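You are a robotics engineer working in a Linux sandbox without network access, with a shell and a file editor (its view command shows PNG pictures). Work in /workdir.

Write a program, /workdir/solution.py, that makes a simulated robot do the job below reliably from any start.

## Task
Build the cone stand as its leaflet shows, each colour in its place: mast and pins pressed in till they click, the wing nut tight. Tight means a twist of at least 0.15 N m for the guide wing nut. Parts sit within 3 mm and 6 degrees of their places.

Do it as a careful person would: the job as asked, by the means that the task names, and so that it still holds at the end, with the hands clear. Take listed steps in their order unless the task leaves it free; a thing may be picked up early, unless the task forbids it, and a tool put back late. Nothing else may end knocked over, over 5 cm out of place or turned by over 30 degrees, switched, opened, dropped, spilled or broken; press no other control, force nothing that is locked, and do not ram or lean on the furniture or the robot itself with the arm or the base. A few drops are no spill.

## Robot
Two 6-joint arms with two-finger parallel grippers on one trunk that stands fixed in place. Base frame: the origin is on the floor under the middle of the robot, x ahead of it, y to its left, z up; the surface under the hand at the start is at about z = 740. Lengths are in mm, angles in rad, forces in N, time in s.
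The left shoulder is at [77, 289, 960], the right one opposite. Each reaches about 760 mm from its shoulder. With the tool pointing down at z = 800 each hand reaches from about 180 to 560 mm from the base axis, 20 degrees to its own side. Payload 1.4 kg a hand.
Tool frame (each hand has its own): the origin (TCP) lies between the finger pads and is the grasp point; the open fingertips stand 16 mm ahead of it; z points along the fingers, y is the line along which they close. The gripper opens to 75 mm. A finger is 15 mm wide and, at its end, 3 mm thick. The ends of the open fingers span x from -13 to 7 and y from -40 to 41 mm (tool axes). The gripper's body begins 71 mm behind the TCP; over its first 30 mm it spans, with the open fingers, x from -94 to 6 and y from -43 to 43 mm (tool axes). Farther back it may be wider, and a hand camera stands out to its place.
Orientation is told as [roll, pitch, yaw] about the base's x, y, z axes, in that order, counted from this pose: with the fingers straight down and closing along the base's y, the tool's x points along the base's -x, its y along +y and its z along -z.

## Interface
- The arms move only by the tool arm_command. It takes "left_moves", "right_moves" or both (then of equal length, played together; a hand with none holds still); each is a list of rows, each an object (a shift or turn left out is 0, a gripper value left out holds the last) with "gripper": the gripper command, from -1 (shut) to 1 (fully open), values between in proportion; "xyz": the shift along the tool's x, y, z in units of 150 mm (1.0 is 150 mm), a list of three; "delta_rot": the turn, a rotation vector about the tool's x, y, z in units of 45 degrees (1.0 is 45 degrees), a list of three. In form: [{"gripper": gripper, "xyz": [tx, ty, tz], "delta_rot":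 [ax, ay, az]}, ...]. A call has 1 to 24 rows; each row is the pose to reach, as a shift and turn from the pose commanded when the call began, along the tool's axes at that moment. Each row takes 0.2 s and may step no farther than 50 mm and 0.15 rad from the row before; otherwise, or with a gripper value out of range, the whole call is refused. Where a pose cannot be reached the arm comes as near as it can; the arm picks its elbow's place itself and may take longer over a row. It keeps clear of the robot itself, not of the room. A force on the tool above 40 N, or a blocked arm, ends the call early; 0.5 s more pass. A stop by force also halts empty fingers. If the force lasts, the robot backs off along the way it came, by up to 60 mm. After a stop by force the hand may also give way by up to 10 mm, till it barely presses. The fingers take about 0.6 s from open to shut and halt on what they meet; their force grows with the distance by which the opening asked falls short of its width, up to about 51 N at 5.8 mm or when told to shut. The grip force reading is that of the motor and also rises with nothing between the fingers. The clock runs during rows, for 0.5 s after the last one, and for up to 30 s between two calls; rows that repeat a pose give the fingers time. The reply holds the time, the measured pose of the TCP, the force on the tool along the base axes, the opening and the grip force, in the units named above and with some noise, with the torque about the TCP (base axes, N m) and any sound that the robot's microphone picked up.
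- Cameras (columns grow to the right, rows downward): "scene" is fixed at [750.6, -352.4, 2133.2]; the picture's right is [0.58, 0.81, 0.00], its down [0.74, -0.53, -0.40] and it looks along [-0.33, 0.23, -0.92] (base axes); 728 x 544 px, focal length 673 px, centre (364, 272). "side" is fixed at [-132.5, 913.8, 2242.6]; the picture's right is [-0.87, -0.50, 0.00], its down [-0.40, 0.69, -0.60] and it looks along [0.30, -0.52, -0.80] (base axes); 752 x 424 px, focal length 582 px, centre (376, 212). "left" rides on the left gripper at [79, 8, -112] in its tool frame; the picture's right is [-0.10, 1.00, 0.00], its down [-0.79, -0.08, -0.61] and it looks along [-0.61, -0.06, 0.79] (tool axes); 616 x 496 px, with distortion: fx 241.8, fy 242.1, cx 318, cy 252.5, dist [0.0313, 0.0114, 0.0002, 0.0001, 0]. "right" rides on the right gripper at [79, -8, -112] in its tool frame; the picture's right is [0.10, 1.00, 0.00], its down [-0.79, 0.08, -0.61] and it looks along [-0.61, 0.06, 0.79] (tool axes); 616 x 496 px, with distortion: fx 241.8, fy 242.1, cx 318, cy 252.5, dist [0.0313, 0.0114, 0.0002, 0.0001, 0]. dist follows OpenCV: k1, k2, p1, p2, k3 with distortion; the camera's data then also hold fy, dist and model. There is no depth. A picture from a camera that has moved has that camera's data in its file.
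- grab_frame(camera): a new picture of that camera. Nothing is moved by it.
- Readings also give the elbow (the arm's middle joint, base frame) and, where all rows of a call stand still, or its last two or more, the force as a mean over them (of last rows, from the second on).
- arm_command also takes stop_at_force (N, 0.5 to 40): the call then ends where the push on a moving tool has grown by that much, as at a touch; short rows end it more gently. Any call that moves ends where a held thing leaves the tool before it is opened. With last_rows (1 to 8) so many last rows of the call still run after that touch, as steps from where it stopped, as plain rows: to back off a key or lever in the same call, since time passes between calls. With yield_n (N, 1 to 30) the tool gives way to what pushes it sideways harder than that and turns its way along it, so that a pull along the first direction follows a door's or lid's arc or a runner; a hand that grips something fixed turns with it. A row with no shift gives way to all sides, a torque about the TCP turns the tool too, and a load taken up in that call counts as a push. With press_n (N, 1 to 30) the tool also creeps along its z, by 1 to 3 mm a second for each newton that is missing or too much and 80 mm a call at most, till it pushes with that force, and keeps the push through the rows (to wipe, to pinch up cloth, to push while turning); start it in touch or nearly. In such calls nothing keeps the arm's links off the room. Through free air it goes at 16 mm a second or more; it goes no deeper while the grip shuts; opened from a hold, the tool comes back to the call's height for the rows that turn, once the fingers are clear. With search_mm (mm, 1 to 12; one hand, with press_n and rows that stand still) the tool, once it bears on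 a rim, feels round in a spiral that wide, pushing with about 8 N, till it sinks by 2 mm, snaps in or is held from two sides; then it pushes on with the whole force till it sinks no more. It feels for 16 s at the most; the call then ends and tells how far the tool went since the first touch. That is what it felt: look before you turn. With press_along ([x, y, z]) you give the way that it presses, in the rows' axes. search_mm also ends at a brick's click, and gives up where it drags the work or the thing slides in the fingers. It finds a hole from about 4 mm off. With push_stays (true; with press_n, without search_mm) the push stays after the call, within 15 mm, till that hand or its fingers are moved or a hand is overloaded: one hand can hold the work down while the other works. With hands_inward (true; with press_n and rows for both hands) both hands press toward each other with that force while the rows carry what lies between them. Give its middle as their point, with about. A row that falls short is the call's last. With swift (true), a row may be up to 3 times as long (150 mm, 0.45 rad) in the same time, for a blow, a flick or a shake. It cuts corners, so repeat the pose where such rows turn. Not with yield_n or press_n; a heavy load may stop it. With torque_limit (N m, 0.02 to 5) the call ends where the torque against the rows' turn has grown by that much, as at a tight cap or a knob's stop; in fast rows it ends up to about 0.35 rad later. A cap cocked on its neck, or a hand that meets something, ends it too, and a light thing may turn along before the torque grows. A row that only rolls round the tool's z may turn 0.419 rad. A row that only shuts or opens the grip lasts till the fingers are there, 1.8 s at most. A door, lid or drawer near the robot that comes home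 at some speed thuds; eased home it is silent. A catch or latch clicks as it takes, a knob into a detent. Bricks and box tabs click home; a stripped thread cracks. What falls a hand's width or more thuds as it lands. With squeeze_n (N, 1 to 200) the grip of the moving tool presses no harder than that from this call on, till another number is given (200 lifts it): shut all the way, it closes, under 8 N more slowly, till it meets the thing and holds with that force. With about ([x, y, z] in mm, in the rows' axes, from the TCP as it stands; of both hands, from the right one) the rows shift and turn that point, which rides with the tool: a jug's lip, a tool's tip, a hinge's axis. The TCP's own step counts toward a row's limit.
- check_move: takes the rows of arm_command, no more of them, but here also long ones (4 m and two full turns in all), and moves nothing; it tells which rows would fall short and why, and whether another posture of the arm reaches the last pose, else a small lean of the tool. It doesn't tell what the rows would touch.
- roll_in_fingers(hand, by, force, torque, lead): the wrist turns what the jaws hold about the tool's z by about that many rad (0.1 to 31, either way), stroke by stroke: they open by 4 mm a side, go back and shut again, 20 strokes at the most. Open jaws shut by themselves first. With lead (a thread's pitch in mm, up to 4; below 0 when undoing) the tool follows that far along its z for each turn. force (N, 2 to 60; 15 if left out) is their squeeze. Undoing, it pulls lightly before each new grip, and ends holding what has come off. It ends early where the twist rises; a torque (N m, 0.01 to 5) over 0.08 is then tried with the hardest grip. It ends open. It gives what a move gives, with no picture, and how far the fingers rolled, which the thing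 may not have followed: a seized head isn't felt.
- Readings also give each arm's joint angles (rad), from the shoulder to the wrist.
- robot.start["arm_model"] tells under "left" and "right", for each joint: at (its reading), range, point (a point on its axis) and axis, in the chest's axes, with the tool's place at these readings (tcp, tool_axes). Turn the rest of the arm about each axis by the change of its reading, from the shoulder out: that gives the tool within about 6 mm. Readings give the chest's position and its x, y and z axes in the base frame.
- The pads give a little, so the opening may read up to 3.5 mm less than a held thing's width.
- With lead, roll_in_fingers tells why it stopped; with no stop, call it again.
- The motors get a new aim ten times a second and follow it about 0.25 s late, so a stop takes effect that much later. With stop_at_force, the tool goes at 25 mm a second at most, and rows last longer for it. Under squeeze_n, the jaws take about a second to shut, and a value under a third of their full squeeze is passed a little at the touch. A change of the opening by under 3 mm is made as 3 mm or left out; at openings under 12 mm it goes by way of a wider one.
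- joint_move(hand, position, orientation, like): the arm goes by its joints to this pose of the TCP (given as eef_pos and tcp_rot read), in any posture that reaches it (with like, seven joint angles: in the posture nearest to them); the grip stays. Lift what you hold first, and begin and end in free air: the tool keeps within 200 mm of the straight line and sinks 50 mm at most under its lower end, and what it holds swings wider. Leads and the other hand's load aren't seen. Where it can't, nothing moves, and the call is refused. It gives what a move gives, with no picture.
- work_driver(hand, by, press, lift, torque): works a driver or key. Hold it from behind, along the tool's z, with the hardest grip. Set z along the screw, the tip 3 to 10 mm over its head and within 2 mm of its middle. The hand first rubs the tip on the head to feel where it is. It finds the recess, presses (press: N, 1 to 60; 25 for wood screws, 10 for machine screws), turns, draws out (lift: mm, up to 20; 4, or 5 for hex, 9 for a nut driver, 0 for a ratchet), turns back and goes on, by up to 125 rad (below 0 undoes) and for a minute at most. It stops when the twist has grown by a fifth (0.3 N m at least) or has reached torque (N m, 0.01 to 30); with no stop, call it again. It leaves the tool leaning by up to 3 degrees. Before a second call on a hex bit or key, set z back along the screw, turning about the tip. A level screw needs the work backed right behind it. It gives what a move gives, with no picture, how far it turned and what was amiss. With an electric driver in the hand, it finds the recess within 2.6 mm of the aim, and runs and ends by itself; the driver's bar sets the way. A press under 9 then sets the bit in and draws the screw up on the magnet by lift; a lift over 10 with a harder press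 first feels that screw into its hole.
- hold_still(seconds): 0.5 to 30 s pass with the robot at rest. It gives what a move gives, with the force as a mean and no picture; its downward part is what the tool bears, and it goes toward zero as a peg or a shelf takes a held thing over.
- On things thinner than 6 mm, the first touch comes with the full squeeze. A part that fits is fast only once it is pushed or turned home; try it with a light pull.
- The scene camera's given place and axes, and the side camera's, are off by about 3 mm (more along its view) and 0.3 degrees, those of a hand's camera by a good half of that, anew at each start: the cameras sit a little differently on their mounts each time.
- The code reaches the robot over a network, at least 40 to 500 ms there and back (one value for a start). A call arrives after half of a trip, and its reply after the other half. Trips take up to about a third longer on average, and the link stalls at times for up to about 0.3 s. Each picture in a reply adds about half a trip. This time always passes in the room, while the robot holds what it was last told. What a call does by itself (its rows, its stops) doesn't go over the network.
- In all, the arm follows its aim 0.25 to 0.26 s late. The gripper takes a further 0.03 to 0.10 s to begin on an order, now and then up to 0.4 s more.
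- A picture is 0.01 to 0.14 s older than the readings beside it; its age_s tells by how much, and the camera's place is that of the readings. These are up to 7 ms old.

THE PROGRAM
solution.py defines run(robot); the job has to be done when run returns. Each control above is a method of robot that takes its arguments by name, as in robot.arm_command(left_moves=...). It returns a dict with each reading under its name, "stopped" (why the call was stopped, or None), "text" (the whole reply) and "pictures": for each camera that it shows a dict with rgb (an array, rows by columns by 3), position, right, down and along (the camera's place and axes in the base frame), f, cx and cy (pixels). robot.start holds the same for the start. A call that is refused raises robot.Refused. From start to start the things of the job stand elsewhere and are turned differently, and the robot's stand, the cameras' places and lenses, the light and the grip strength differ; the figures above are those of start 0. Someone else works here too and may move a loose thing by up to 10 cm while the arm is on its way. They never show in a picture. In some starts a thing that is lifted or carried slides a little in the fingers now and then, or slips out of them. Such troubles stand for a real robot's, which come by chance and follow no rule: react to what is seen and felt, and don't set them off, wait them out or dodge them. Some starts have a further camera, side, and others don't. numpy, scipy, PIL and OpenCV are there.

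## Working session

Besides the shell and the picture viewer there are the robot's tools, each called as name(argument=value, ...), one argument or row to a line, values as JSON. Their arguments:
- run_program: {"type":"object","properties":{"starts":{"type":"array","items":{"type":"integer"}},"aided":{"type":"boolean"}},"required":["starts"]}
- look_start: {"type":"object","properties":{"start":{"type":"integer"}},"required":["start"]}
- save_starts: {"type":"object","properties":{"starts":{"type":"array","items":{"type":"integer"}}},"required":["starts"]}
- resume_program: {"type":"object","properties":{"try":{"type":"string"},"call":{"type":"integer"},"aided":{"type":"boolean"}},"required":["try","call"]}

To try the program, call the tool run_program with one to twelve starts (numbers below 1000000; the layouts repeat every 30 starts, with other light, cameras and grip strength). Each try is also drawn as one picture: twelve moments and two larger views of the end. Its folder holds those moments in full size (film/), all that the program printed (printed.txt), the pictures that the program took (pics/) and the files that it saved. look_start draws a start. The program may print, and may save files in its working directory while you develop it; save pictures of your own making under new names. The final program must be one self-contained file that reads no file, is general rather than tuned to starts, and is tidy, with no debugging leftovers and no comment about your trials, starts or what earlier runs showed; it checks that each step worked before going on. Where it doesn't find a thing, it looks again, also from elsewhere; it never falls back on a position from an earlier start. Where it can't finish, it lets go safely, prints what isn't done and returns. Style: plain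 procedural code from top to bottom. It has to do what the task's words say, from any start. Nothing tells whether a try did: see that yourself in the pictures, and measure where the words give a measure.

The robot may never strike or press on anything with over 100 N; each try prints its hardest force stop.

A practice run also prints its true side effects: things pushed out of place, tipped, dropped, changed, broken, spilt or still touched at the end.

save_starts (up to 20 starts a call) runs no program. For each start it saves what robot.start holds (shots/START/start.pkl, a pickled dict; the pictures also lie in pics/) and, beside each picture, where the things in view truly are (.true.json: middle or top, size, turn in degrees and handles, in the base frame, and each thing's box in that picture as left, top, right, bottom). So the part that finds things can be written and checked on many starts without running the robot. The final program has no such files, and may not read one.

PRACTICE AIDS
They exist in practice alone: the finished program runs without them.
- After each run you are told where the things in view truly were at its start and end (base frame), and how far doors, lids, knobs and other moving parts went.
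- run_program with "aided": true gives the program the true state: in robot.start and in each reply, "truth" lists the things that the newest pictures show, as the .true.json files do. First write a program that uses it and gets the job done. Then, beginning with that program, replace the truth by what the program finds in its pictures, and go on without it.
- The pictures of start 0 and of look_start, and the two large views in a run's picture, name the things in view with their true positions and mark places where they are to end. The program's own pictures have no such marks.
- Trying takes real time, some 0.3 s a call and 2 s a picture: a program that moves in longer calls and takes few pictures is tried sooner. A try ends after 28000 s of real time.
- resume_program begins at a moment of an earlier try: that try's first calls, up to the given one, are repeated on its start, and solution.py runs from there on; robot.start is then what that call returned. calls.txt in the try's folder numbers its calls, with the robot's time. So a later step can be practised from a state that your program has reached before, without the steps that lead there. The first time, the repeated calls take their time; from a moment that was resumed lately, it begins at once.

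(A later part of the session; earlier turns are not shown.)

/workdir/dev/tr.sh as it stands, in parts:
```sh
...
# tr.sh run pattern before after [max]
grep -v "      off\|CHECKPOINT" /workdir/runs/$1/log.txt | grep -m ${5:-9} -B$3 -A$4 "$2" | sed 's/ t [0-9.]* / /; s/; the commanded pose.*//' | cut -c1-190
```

```bash
cd /workdir; for r in 99 102 105 114; do echo == $r; awk '/STEP gold/{f=1} /STEP guide/{f=0} f&&/PLAN/{printf "\n%s %s %s g%s ", $1,$3,$4,$5} f&&/in hand/{s=$0; sub(/.*in hand /,"",s); sub(/\] \[[^\[]*$/,"]",s); h=s} f&&/ sink /{k=$0; sub(/.*sink /,"",k); k2=k1; k1=k} f&&/CONFIRM/{s=$0; sub(/[^\[]*\[[^\[]*\[/,"[",s); sub(/\] \[[^\[]*$/,"]",s); printf "hand %s sink %s %s C %s",h,k2,k1,s}' runs/039_start$r/log.txt | sed 's/  */ /g'; echo; done; sed -n '/^\[630\]/,/^\[642\]/p' runs/039_start99/log.txt | sed 's/ t [0-9.]* / /' | cut -c1-150; head -c 600 shots/9/pics/000_scene.true.json
```

```text
== 99

[540] gold left g10 hand [-1. 0.1 -1.6] [ 0.2 -1.4 -0.3] sink [ 0.14 -0.51 1.99] [-0.76 -0.31 0.49] C [-0.3 0.2 0.8] [-0.7 -1. -0.4]
[575] blue left g13 hand [-0.3 0.4 -0.6] [ 0.5 -1. -1. ] sink [-0.12 0.24 11.12] [-0.57 1.16 0.63] C [-0.5 1. 0.9] [-1.3 -1.3 0.2]
[611] blue left g14 hand [ 1.2 0.4 -2.3] [ 0.4 0. -0.9] sink [ 1.68 -0.71 2.32] [ 1.57 -0.56 1.86] C [-3.2 3.2 0.9] [ 0.6 1.4 -0.1]
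[643] blue left g16 hand [ 2.7 -0.2 -0.8] [-0.1 -0.4 0.4] sink [-0.36 -0.73 2.14] [ 0.03 -0.76 -0.04] C [ 4.1 -1.7 2. ] [-0.4 -0.6 0.2]
[678] blue right g14 hand [ 1. -0.1 3.3] [-0.3 0.6 0.7] sink [ 0.19 -0.38 1.21] [-0.05 -0.32 0.4 ] C [ 1.3 -0.4 0.9] [-0.2 -0.4 0.2]
[716] white right g16 hand [ 0.1 -0.3 -0.4] [-0.4 -1.3 1. ] sink [ 1.57 1.4 10.75] [-5.77 -2.23 -2.96] C [ 1.3 -0. -4. ] [ 0.2 -0.1 -0.6]
== 102

[564] gold left g15 hand [ 2.1 0.6 -1.9] [-0. -1.6 -0.2] sink [-1.06 0.73 1.49] [ 1.7 -0.46 0.75] C [ 2.2 -0. 0.7] [-0.6 -0.8 0.1]
[599] blue left g17 hand [-1.8 0.3 -2.8] [-0. 0.1 -0. ] sink [ 0.89 -0.6 2.61] [ 1.11 -1.07 1.47] C [ 2.8 -2.7 1.1] [-0.4 -0.3 0.2]
[637] blue right g13 hand [-0.2 0.1 -1.1] [ 0.3 1.6 -0.4] sink [ 0.48 -0.14 4.76] [-0.15 0.11 0.68] C [2.8 2.7 1. ] [ 0.6 -0.3 -0.6]
[674] blue right g16 hand [-0.2 0.1 -1.1] [ 0.3 1.6 -0.4] sink [ 0.48 -0.14 4.76] [-0.15 0.11 0.68] C [-3.1 0.3 0.9] [-0.5 0.4 0.1]
[685] white right g15 
== 105

[634] gold left g10 hand [-1.5 -0.3 -1.8] [-0.2 -1.1 0.3] sink [-0.51 0. 1.75] [-1.16 0.21 0.93] C [-0.9 0.7 1. ] [-1.3 -0.3 -0. ]
[669] blue left g14 hand [-1. 0.4 -1.8] [ 0.3 -1.3 -0.6] sink [-2.31 2.78 8.84] [ 1.12 -1.26 2.61] C [ 2.6 -3.5 0.9] [-0.2 0. -0.6]
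[710] blue right g15 hand [-0.1 -0.4 -1.1] [-0.2 -1.7 0.6] sink [ 1.11 -0.17 2.29] [3.07 1.13 1.07] C [ 2.4 1.3 -0.6] [-0.3 1.7 0.1]
[743] blue right g13 hand [ 6. -0. -2.7] [ 0.6 1.5 -1.3] sink [-0.51 -0.17 1.55] [ 0.47 -0.43 0.44] C [-0.9 -0.7 0.3] [-0.6 1.1 -0.6]
[775] white right g11 
[800] white right g13 hand [ 2.8 -0.1 0.2] [-0.2 -0.9 0.4] sink [-0.14 0.11 1.99] [0.72 0.4 1.18] C [ 1.2 0.7 -1.2] [ 0.1 0.5 -0. ]
== 114

[548] gold left g11 hand [-0.1 -0.1 1.1] [-0. -1.7 0.2] sink [-0.74 0.24 3.03] [-0.27 0.12 0.22] C [-0. -0.3 1. ] [-0.3 -0.4 0.1]
[583] blue left g14 hand [ 0.1 0.5 -1.1] [ 0.1 -0.5 -0.6] sink [-2.45 1.71 1.94] [ 0.81 -0.37 0.58] C [ 1.4 -1. 1.3] [-0.5 -0.7 0.2]
[620] white right g12 hand [ 4.3 -0.1 0.4] [-0.2 1.8 0.3] sink [-0.88 -0. 1.73] [0.52 0.63 0.3 ] C [-0.6 0.1 1.5] [-0.5 0.6 0.6]
[630]     l 5  [460.2, 25.4, 893.1] F [1.3, -0.7, 1.7] M [0.06, 0.07, 0.0] w 46.9 16.6
[630]    sink [-1.23 -0.11 29.22]
[631]     l 5  [460.0, 26.1, 877.0] F [-0.4, -0.8, 0.9] M [0.04, 0.03, 0.01] w 46.9 17.1
[631]    sink [-1.47  0.11 13.13]
[632]     l 2  [460.4, 25.8, 873.1] F [-1.7, 1.1, 1.0] M [-0.03, 0.0, 0.01] w 46.9 16.9
[632]    sink [-0.75 -0.19  9.24]
[633]   fit left rack:0.12/18 blue:0.65/186 pad:0.28/83
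[633] in hand [ 1.2  0.4 -2.3] [ 0.4  0.  -0.9] [0.55 0.27 0.2  0.17 0.33 0.87]
[633]       off [-1.27 -0.89  4.65]
[634]     l 2  [462.9, 27.8, 868.5] F [-2.4, 0.6, 0.4] M [0.0, 0.02, 0.06] w 46.9 17.7
[634]       off [0.36 0.28 0.01]
[635]     l 3  [462.9, 24.9, 866.2] F [1.3, -0.8, 1.2] M [0.04, 0.09, 0.0] w 46.9 16.2
[636]     l 4  [462.7, 25.3, 865.8] F [-1.4, 1.3, 2.3] M [-0.03, -0.07, -0.03] w 46.9 16.6
[636]    sink [ 1.68 -0.71  2.32]
[637]     l 3  [463.0, 25.1, 865.8] F [-3.3, 2.1, 2.3] M [0.02, 0.05, 0.01] w 46.9 16.4
[638]     l 3  [462.9, 25.8, 865.5] F [-1.1, 0.5, 2.1] M [-0.05, -0.01, 0.01] w 46.9 16.9
[638]    sink [ 1.57 -0.56  1.86]
[639]     l 4  [463.8, 25.8, 866.1] F [-0.2, 0.5, -0.1] M [0.03, 0.07, 0.03] w 46.9 16.3
[640]     l 1  [463.7, 25.7, 866.1] F [0.4, 0.1, 0.6] M [0.06, 0.03, 0.02] w 54.9 0.0
[641]     l 7  [443.2, 35.4, 899.0] F [1.8, -0.6, -0.5] M [-0.09, -0.05, -0.06] w 54.9 0.0
[642]   home blue 0.61 gain 0.22 [-1.24  1.64  0.66 -0.02  0.35 -0.11]
{"time_s": 0.0, "things": [{"name": "stand base", "centre": [489.0, 21.0, 762.0], "size": [290.0, 140.0, 45.0], "yaw": -89.0, "tilt": 0, "foot_top_z": [740.0, 785.0], "box": [271, 206, 377, 337]}, {"name": "cone dish", "centre": [281.0, 222.0, 748.0], "size": [86.0, 86.0, 16.0], "yaw": -71.0, "tilt": 0, "foot_top_z": [740.0, 756.0]}, {"name": "felt pad", "centre": [365.0, -213.0, 760.0], "size": [56.0, 53.0, 6.0], "yaw": -180.0, "tilt": 0, "foot_top_z": [757.0, 763.0], "box": [287, 147, 313, 172]}, {"name": "cone holder", "centre": [433.0, -266.0, 773.0], "size": [44.0, 44.0, 50.0], "yaw": 4.0
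```

```bash
cd /workdir && wc -l src/*.py
```

```text
   163 src/a_geometry.py
   254 src/b_shapes.py
   732 src/c_vision.py
   303 src/d_motion.py
   237 src/e_survey.py
   202 src/f_grasp.py
   410 src/g_job.py
   222 src/h_nut.py
    46 src/i_run.py
  2569 total
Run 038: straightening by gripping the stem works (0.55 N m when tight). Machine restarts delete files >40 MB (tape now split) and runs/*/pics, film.
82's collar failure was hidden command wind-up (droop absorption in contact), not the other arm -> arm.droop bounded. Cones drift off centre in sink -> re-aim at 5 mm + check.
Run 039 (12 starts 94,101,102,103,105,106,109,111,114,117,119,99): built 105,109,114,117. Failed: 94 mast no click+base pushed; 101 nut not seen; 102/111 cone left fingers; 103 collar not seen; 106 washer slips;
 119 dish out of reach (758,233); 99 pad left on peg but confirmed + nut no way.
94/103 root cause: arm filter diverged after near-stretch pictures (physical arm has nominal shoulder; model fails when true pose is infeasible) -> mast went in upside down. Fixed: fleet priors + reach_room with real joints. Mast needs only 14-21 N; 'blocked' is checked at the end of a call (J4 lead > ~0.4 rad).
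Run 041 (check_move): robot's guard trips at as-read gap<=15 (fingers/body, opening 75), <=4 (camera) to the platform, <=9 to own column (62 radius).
```

```bash
cd /workdir && cat src/e_survey.py src/f_grasp.py
```

```text
# ---------------------------------------------------------------- finding everything

FAN = np.arange(-12, 13, 3) * DEG
ENOUGH = {'table': -1, 'leaflet': -1, 'rack': 0.25, 'nut': 0.35, 'dish': 0.6, 'white': 0.55, 'base': 0.65}
LOOSE = ('holder',) * 3 + ('dish',) * 3 + CONE_COLOURS + ('collar',)


def middle_of(thing):
    return apply(pose(thing), thing.model.middle[None])[0]


def level_axes(thing):
    """The base's axes at the thing's middle, counted in the thing's frame."""
    return inverse(pose(thing)) @ shift(*middle_of(thing))


def find(thing, pictures, centre, radius, **options):
    """Searches for the thing and, if it is seen well enough, takes its pose into the filter."""
    thing.local = None
    guesses = search(thing, pictures, np.array(centre, float), radius, **options)
    guesses = [guess for guess in guesses if guess[0] > max(ENOUGH.get(thing.kind, 0.5), guesses[0][0] - 0.1)]

    def quality(guess):
        put_seen(thing, *guess[1:], pictures[-1].camera)
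        return fit(pictures[-1:], [thing], trial=True).get(thing, (0.5, 0))[0]

    rated = [(guess, quality(guess)) for guess in guesses]
    rated = [(guess[0] + 0.5 * fits, guess) for guess, fits in rated if fits > 0.4 or thing.model.deck]
    thing.local, thing.misses = None, 0
    if rated:
        put_seen(thing, *max(rated, key=lambda entry: entry[0])[1][1:], pictures[-1].camera)
        fit(pictures[-1:], [thing])
    return bool(rated)


def find_missing(pictures):
    """Searches the pictures for everything whose place is not known."""
    middle = pose(world.base)[:3, 3]
    for thing in world.things:
        if thing.local is None and thing.kind in ('board', 'rack'):
            find(thing, pictures, middle + ((-60, -290, 0) if thing.kind == 'board' else (-160, 0, 0)), 100, yaws=FAN)
            if thing.local is not None and thing.kind == 'board':
                stock_board(thing)
        elif thing.local is None and thing.kind in LOOSE + ('mast', 'guide'):
            find(thing, pictures, middle + (60, -20, 0), (330, 480), rests=thing.model.rests[:1])


def put_on_perch(thing):
    """Takes the thing to be on the peg, or in the seat, where it was left."""
    put(thing, thing.perch.local, doubt((1.2, 1.2, 0.5), 0.7), thing.perch.parent)
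    attach(thing, None)


def stock_board(board):
    """Pins, pads and washer have their places on the board."""
    for kind, x, spread, z in (('pin', 135, 68, 22), ('pad', -30, 72, 17), ('washer', -110, 0, 17)):
        for y in {-spread, 0, spread}:
            thing = add_thing(kind)
            thing.perch = Record(parent=board, local=shift(x, y, z))
            put_on_perch(thing)


def first_look():
    """Finds what a picture from above shows."""
    world.base = add_thing('base')
    for _ in range(4):
        pictures = photograph('scene')
        if find(world.base, pictures, (500, 0), (170, 230), yaws=FAN):
            break
    else:
        raise Trouble('the base is not to be seen')
    middle = pose(world.base)[:3, 3]
    table = add_thing('table')
    find(table, pictures, middle + (165, -215, 0), 48, yaws=[0.0])
    add_thing('neighbours', np.eye(4), parent=table)
    find(add_thing('leaflet'), pictures, middle + (250, 0, 0), (70, 90), yaws=FAN)
    for kind in ('board', 'rack', 'mast', 'guide', 'nut') + LOOSE:
        add_thing(kind)
    find_missing(pictures)


def relocate(fixture):
    """Moves the base, board or rack, with what stands on it, to where a picture from above shows it clearly better."""
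    scene, now = photograph('scene'), pose(fixture)
    guesses = search(fixture, scene, middle_of(fixture), 110, yaws=np.arctan2(now[Y, X], now[X, X]) + 2 * FAN)
    fixture.misses = 0
    log('RELOCATE', fixture.kind, guesses[0][0], match(scene, fixture.model, now[None]))
    if guesses[0][0] > match(scene, fixture.model, now[None])[0] + 0.1:
        put_seen(fixture, *guesses[0][1:], scene[0].camera)
        fit(scene, [fixture])
        for thing in known():
            if thing.perch and thing.perch.parent is fixture:
                put_on_perch(thing)


def review(pictures):
    """Fits the pictures, and counts how often in a row a thing has not shown where it should. Returns what was seen."""
    verdicts = fit(pictures)
    for thing, (quality, amount) in verdicts.items():
        if amount < 15 or thing.kind == 'finger' or thing.parent is not None:
            continue
        thing.misses = (thing.misses + (quality < 0.4)) * (quality < 0.55)
        if quality < 0.55:
            loosen(thing, doubt((1, 1, 0), (0, 0, 50 / thing.model.radius)), level_axes(thing))
        if thing.model.deck and thing.misses > 1:
            relocate(thing)
    return {thing for thing, (quality, amount) in verdicts.items() if quality > 0.45 and amount > 8}


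def look_from_near(point, distance, unlike=(), steep=1.0):
    """Like look_at, with the nearer hand or else with the other one."""
    for hand in sorted(SIDE, key=lambda hand: -SIDE[hand] * point[Y]):
        make_way(world.arms[hand])
        picture = look_at(world.arms[hand], point, distance, unlike, steep)
        if picture:
            return picture
    return None


def look_closely(thing, unlike=()):
    """Fits the thing's pose to a close picture from aslant. Returns that picture if the thing shows well in it."""
    picture = look_from_near(middle_of(thing), max(135, 2 * thing.model.radius), unlike, steep=0.8)
    if not picture:
        return None
    fit([picture], [other for other in known() if other is not thing])
    home_in(thing, [picture], doubt(1.2, min(8, 200 / thing.model.radius)), shift(*thing.model.middle))
    quality, amount = fit([picture], [thing]).get(thing, (0, 0))
    return picture if quality > (0.6 if thing.kind == 'nut' else 0.5) and amount > 35 else None


def examine(thing, point, radius):
    """Searches for a small thing from close above. A second picture, from the side, confirms it and tells how it leans."""
    thing.local = None
    above = look_from_near(point, max(150, 2 * thing.model.radius + 15, 2.2 * radius))
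    if above:
        review([above])
    if above and find(thing, [above], point, radius, seeds=10):
        loosen(thing, doubt(0.5, min(5, 120 / thing.model.radius)), shift(*thing.model.middle))
        if look_closely(thing, [above.direction]):
            return True
    thing.local = None
    return False


def hunt(thing, everywhere):
    """Finds a lost thing: on its perch, at the likeliest spots in a picture from above, or else by going over the table."""
    log('HUNT', thing.kind)
    if thing.local is not None:
        thing.last_seen = middle_of(thing)
    thing.misses = 0
    if thing.perch:
        put_on_perch(thing)
        picture = look_closely(thing)
        if picture and look_closely(thing, [picture.direction]):
            return True
    thing.local = None
    for arm in world.arms.values():
        fold(arm, PARKED[0])
    scene = photograph('scene')
    review(scene)
    middle = pose(world.base)[:3, 3]
    centre, radius = (middle + (0, -260, 0), (330, 260)) if thing.last_seen is None else (thing.last_seen, 160)
    area = (middle + (60, -20, 0), (330, 480)) if everywhere and thing.kind != 'nut' else (centre, radius)
    spots = []
    for _, T, _ in search(thing, scene, *area, rests=thing.model.rests[:2], seeds=25):
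        spot = apply(T, thing.model.middle[None])[0]
        if len(spots) < 3 and all(np.linalg.norm(spot - other) > 60 for other in spots):
            spots.append(spot)
    sweep = np.array([(x, y, TABLE) for x in range(240, 700, 150) for y in range(-525, 530, 150)])
    sweep = sweep[on_table(sweep)]
    sweep = sweep[np.argsort(np.linalg.norm(sweep - centre, axis=1))][:None if everywhere else 1]
    found = any(examine(thing, *where) for where in [(spot, 35) for spot in spots] + [(spot, 90) for spot in sweep])
    thing.perch = None if found else thing.perch
    return found


def match_ends(mast, pictures):
    """The mast's sides tell neither where it ends nor which way it points, so its ends are matched. Returns the change."""
    changes = np.vstack([way @ shift(z=np.arange(-70, 71)) for way in (UPRIGHT, shift(z=MAST_LENGTH) @ UPSIDE_DOWN)])
    for picture in pictures:
        mark_taken(picture, ())
    scores = match(pictures, MODELS['mast ends'], pose(mast) @ changes)
    log('ENDS', *['%.2f@%d' % (s.max(), s.argmax() - 70) for s in scores.reshape(2, -1)])
    attach(mast, None, changes[scores.argmax()])
    loosen(mast, doubt((0, 0, 1), 0))
    return changes[scores.argmax()]


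def check_mast(mast):
    """Looks at both ends of the mast from close by, till they are where they are thought to be."""
    for _ in range(3):
        pictures = []
        for end in apply(pose(mast), np.outer((-8, MAST_LENGTH + 8), (0, 0, 1))):
            picture = look_from_near(end, 160)
            if picture:
                review([picture])
                pictures.append(picture)
        if not pictures or abs(match_ends(mast, pictures)[Z, 3]) < 5:
            return


def take_stock(kind):
    """Finds again whatever is no longer where it was. Returns the parts of this kind that are at hand."""
    review(photograph('scene'))
    for thing in world.things:
        if thing.misses > 1 and not thing.built and not thing.caught:
            hunt(thing, everywhere=False)
    parts = [thing for thing in world.things if thing.kind == kind and not thing.built]
    if all(part.local is None for part in parts) and not any(hunt(part, everywhere=True) for part in parts[:1]):
        raise Trouble(f'no {kind} is to be seen')
    if kind == 'mast' and not parts[0].perch:
        check_mast(parts[0])
    return [part for part in parts if part.caught] or [part for part in parts if part.local is not None]


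def survey():
    """Folds the arms away, finds the things from above and lets each hand's camera learn its arm's errors."""
    for arm in world.arms.values():
        start = true_joints(arm, arm.q)
        folded = np.r_[start[0], PARKED[1:]]
        play(arm, np.vstack([between(arm, start, folded, 36, 0.11), between(arm, folded, PARKED, 36, 0.11)]))
    first_look()
    middle = pose(world.base)[:3, 3]
    for hand, arm in world.arms.items():
        make_way(arm)
        directions = []
        for offset, distance in (((-20, 130, 0), 360), ((60, 240, 0), 280), ((-120, 100, 0), 260)):
            picture = look_at(arm, middle + np.array(offset) * (1, SIDE[hand], 1), distance, directions)
            if picture:
                directions.append(picture.direction)
                review([picture])
                find_missing([picture])
    for thing in world.things:
        if thing.local is None and thing.kind in LOOSE + ('mast', 'guide'):
            thing.misses = 2


# ---------------------------------------------------------------- ways to hold the parts

def grips(points, pitches, ahead, width, spare, yaws=(0,), best=20, cost=0.0, axes=UPRIGHT):
    """Grips on points of the part that lie so far ahead of the TCP. Rows of (tool pose, ahead, width, opening, cost)."""
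    return [(shift(*point) @ axes @ tool_pose((0, 0, 0), yaw * DEG, pitch * DEG) @ shift(-0.1 * ahead, 0, -ahead),
             ahead, width, width + 2 * spare, cost + abs(pitch - best) / 100 + 0.03 * i)
            for i, point in enumerate(points) for yaw in yaws for pitch in pitches]


def spins(count):
    return turn(Z, np.arange(count) * 2 * np.pi / count)


def handling(holds, alike, squeeze, lift, entry, leeway=2.0, picks=None, press=0.0, slack=0.8, short=0.0, enough=5.0, pinch=0.0):
    """Alike are the turns that leave the part the same, picks those by which a grip may be turned to pick it up.
    Lift frees the part from its peg, entry is how far it slides into its place, and press the force that it may need there.
    The hand can bring it to so far short of its place; from enough over that it finds its way by itself.
    A soft part is held with the fingers open by pinch."""
    poses, aheads, widths, openings, costs = map(np.array, zip(*holds))
    return Record(poses=poses, aheads=aheads, widths=widths, openings=openings, costs=costs, alike=alike, squeeze=squeeze, lift=lift,
                  entry=entry, leeway=leeway, picks=alike if picks is None else picks, press=press, slack=slack, short=short, enough=enough, pinch=pinch)


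STEEP = range(-30, 66, 5)
FLIPPED = shift(z=14) @ UPSIDE_DOWN
SPOOL = handling(grips([(0, 0, 92)], range(-30, 96, 5), 2, 47, 12), spins(24), 20, 15, 70, slack=1.5, enough=21)
HANDLING = {
    'mast': handling(grips([(0, 0, z) for z in (85, 100, 115, 135, 150)], range(45, 96, 5), 7, 10, 9, best=60), spins(4), 200, 45, 35,
                     picks=np.vstack([spins(4) @ turn(Z, roll * DEG) for roll in (0, -8, 8, -16, 16)]), press=30),
    'collar': handling(grips([(0, 0, 9)], range(0, 101, 5), 10, 26, 8, best=45), spins(4), 12, 15, 45,
                       picks=np.vstack([way @ spins(4) @ turn(Z, off * DEG) for way in (UPRIGHT, FLIPPED) for off in (0, -14, 14)])),
    'pin': handling(grips([(0, 0, 42), (0, 0, 60)], range(-30, 91, 5), 3, 5.8, 10), spins(24), 200, 25, 12, press=30),
    'dish': handling(grips([(0, 0, 12.5)], STEEP, 11, 17.4, 9), spins(24), 30, 15, 78, enough=23),
    'pad': handling(grips([(0, 0, 3)], STEEP, 8, 55, 6), spins(24), 30, 15, 68, leeway=1.2, slack=1.5, short=7, enough=2, pinch=50.5),
    'holder': handling(grips([(0, 0, 38)], range(-30, 121, 5), 5, 36.6, 10), spins(24), 25, 15, 62, enough=18),
    'gold': SPOOL, 'blue': SPOOL, 'white': SPOOL,
    'guide': handling(grips([(0, 0, 8)], STEEP, 9, 20, 8, yaws=(0, 180))
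                      + grips([(-32, 0, 5), (-48, 0, 5)], STEEP, 10, 12, 8, yaws=(0, 180), cost=0.6), spins(1), 200, 25, 22, enough=6.5),
    'washer': handling([grip for pitch in STEEP for grip in grips([(0, 0, 2 + abs(pitch) / 35)], [pitch], 11, 18, 7)],
                       spins(24), 15, 15, 9, leeway=1.0, enough=6.5),
    'nut': handling([grip for spare, cost in ((6, 0), (3.5, 0.5))
                     for grip in grips([(0, 0, 12)], range(-90, 161, 10), 9, 34.7, spare, (90,), 30, cost)]
                    + grips([(0, 0, 4.4)], range(-30, 61, 10), 14, 9.5, 6.5, (0, 180), 20, 3, LYING), spins(2), 30, 15, 8),
}
REACH_IN = 40.0
LET_GO = 8.0


def make_seat(kind, parent, local):
    """A place for a part, with the turns that will do there and the moves for which the hand needs room."""
    how = HANDLING[kind]
    return Record(kind=kind, parent=parent, local=local, turn=UPRIGHT, turns=dict.fromkeys(SIDE, how.alike),
                  moves=shift(z=np.array([how.entry / 2, how.entry + 13])))


def seat_pose(seat):
    return pose(seat.parent) @ seat.local


def floor_lift(thing, T, tools, openings):
    """How far the tool must be raised for the fingertips to stay on the floor on which the thing lies at T."""
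    underside = apply(T, thing.model.skin)[:, Z].min()
    lying = underside < floor_under(apply(T, thing.model.middle[None]), *known('rack'))[0] + 3
    tips = apply(tools, np.array([(-3, 0, 16), (6, 0, 16)]))[..., Z].min(-1) - abs(tools[..., Z, Y]) * (openings / 2 + 3.4)
    return lying * np.clip(underside + 0.8 - tips, 0, 10)


def holds_at(arm, thing, T, turns, moves, poses, openings, caution, press=0.0):
    """For each of these grips, the cost of holding the thing at T, turned in the best of these ways, and of moving it on."""
    if not len(turns):
        return Record(costs=np.full(len(poses), np.inf), turns=poses)
    kept = thing.local, thing.parent
    thing.local, thing.parent = T, None
    openings = np.tile(openings, len(turns))
    tools = (T @ turns[:, None] @ poses).reshape(-1, 4, 4)
    tools = shift(z=floor_lift(thing, T, tools, openings)) @ tools
    way = np.stack([tools @ shift(z=-back) for back in (0, REACH_IN / 2, REACH_IN)]
                   + [shift(*T[:3, 3]) @ move @ shift(*-T[:3, 3]) @ tools for move in moves])
    room, slopes = reach_room(arm, way).min(0), abs(tools[:, Z, Y])
    gaps = np.where((room > 0.01 + 0.03 * caution) & (slopes < 0.55), 40.0, -10.0)
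    for i, tried in enumerate(way):
        for opening in np.unique(openings):
            left = (gaps > 2 * caution - 2) & (openings == opening)
            if left.any():
                gaps[left] = np.minimum(gaps[left], hand_gaps(arm, tried[left], opening, (thing,) * (i > 2), False, 4 + 4 * caution))
    thing.local, thing.parent = kept
    joints = joints_at(arm, tools)
    bends = press / 1000 * np.linalg.norm(jacobian(arm.hand, joints)[:, Z] / STIFFNESS, axis=1)
    costs = (0.04 / (abs(room) + 0.03) + 1.5 / (np.maximum(gaps, 0) + 2) + 0.2 * abs(joints[:, 5]) + 2 * slopes
             + 6 * np.maximum(bends - 0.42, 0))
    costs = np.where(gaps > 2 * caution - 2, costs + world.variety * world.random.random(len(costs)), np.inf).reshape(len(turns), -1)
    return Record(costs=costs.min(0), turns=turns[costs.argmin(0)])


def lift_for(thing):
    return HANDLING[thing.kind].lift + thing.caught * HANDLING[thing.kind].entry


def pick_holds(thing, T, caution):
    how = HANDLING[thing.kind]
    return {hand: holds_at(arm, thing, T, how.picks, [shift(z=lift_for(thing))], how.poses, how.openings, caution)
            for hand, arm in world.arms.items()}


def seat_holds(thing, seat, caution):
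    how = HANDLING[thing.kind]
    return {hand: holds_at(arm, thing, seat_pose(seat), seat.turns[hand], seat.moves, how.poses, how.widths + LET_GO, caution, how.press)
            for hand, arm in world.arms.items()}


def present_hold(arm, T, turns, moves, caution):
    """The cost of bringing the load to T as it truly sits in the fingers, and the turn that suits best, or None."""
    holds = holds_at(arm, arm.load, T, turns, moves, inverse(arm.load.local)[None], [arm.width + LET_GO], caution)
    return Record(cost=holds.costs[0], turn=holds.turns[0]) if np.isfinite(holds.costs[0]) else None


def best_hold(thing, here, there, how=None):
    """The cheapest hand and grip that will do at both places, or None."""
    how = how or HANDLING[thing.kind]
    choices = [(here[hand].costs + there[hand].costs + how.costs, hand) for hand in SIDE]
    costs, hand = min(choices, key=lambda choice: choice[0].min())
    i = costs.argmin()
    if np.isfinite(costs[i]):
        return Record(cost=costs[i], thing=thing, arm=world.arms[hand], how=how, grip=i, pick=here[hand].turns[i])
    return None


def free_spots(thing):
    """Spots on the table where the thing could be put down, those with the most room for a hand first."""
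    reach = min(thing.model.radius, 45)
    x, y = np.meshgrid(np.arange(230, 620, 15), np.arange(-480, 481, 15))
    spots = np.c_[x.ravel(), y.ravel(), np.full(x.size, TABLE + 6)]
    around = spots + (1.5 * reach + 10) * round_about(8)[:, None]
    floors = floor_under(around)
    spots[:, Z] = floors[0] + 6
    spots = spots[on_table(around).all(0) & (np.ptp(floors, axis=0) == 0) & (floors[0] < TABLE + 10)]
    others = [other for other in known() if other.kind != 'table' and other is not thing]
    skins = np.vstack([apply(pose(other), other.model.skin) for other in others])
    low, high = (cKDTree(skins[skins[:, Z] > TABLE + z]).query(spots + (0, 0, 1.5 * z))[0] for z in (10, 60))
    handy = 2 * np.minimum(low - reach, 45) + 0.5 * np.minimum(high, 200) - 0.2 * abs(np.hypot(spots[:, X] - 60, abs(spots[:, Y]) - 300) - 320)
    chosen = []
    for spot in spots[np.argsort(-handy)]:
        if len(chosen) < 12 and all(np.linalg.norm(spot - other) > 70 for other in chosen):
            chosen.append(spot)
    return chosen


def resting_poses(thing, spot):
    """The ways to lay the thing on that spot. Each comes with the poses in which it may come to rest."""
    shape = thing.model
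    for rests in shape.layings:
        for yaw in np.arange(0, 360 // (shape.repeats or 360) if rests[0] is UPRIGHT else 360, 30) * DEG:
            poses = [laid_down(thing, shift(*spot) @ turn(Z, yaw) @ rest @ shift(*-shape.middle)) for rest in rests]
            skin = apply(poses[0], shape.skin)
            if ball_gaps(None, skin[None], 0.0, (thing, *known('table', 'board')), other=False)[0] > 12 and on_table(skin).all():
                yield poses


def plan_stop(thing, first_leg, seat, caution):
    """A place on the table from which the thing can be taken to its seat, in one leg or else in two.
    first_leg tells the hold by which it gets to a place. Returns that hold and the place, or None."""
    there = seat_holds(thing, seat, caution)
    if not any(np.isfinite(holds.costs).any() for holds in there.values()):
        return None
    stops, plans = [], []
    for count, spot in enumerate(free_spots(thing)):
        for poses in resting_poses(thing, spot):
            holds = [pick_holds(thing, T, caution) for T in poses]
            first, lasts = first_leg(poses[0], holds[0]), [best_hold(thing, here, there) for here in holds]
            last = sum(last.cost if last else 20 for last in lasts) / len(lasts)
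            stops.append(Record(pose=poses[0], holds=holds[0], first=first, last=last))
            if first and lasts[0]:
                plans.append((first.cost + last, first, poses[0]))
        if plans and count >= 2 and min(plan[0] for plan in plans) < 10:
            break
    if not plans:
        plans = [(stop.first.cost + onward.last, stop.first, stop.pose) for stop in stops if stop.first
                 for onward in stops if onward.last < 20 and best_hold(thing, stop.holds, onward.holds)]
    return min(plans, key=lambda plan: plan[0])[1:] if plans else None


def plan_pick(things, seat):
    """The hold that takes one of the things to the seat or, if none does that, to a place from which one does.
    Less room is put up with only where there is no other way. With no way at all, the things there are looked for anew."""
    for caution in (1, 0.5, 0):
        there = seat_holds(things[0], seat, caution)
        heres = [pick_holds(thing, pose(thing), caution) for thing in things]
        direct = [hold for hold in (best_hold(thing, here, there) for thing, here in zip(things, heres)) if hold]
        if direct:
            return min(direct, key=lambda hold: hold.cost)
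        cheapest = [min(holds.costs.min() for holds in here.values()) for here in heres]
        thing, here = things[np.argmin(cheapest)], heres[np.argmin(cheapest)]
        if caution < 1 and np.isfinite(min(cheapest)):
            plan = plan_stop(thing, lambda T, holds: best_hold(thing, here, holds), seat, caution)
            if plan:
                return plan[0]
    for other in known(*LOOSE, seat.kind):
        if not other.built and min(np.linalg.norm(middle_of(other) - middle_of(thing)) for thing in things) < 100:
            other.misses = 2
    raise Trouble(f'no way to take the {seat.kind} to its place')
```

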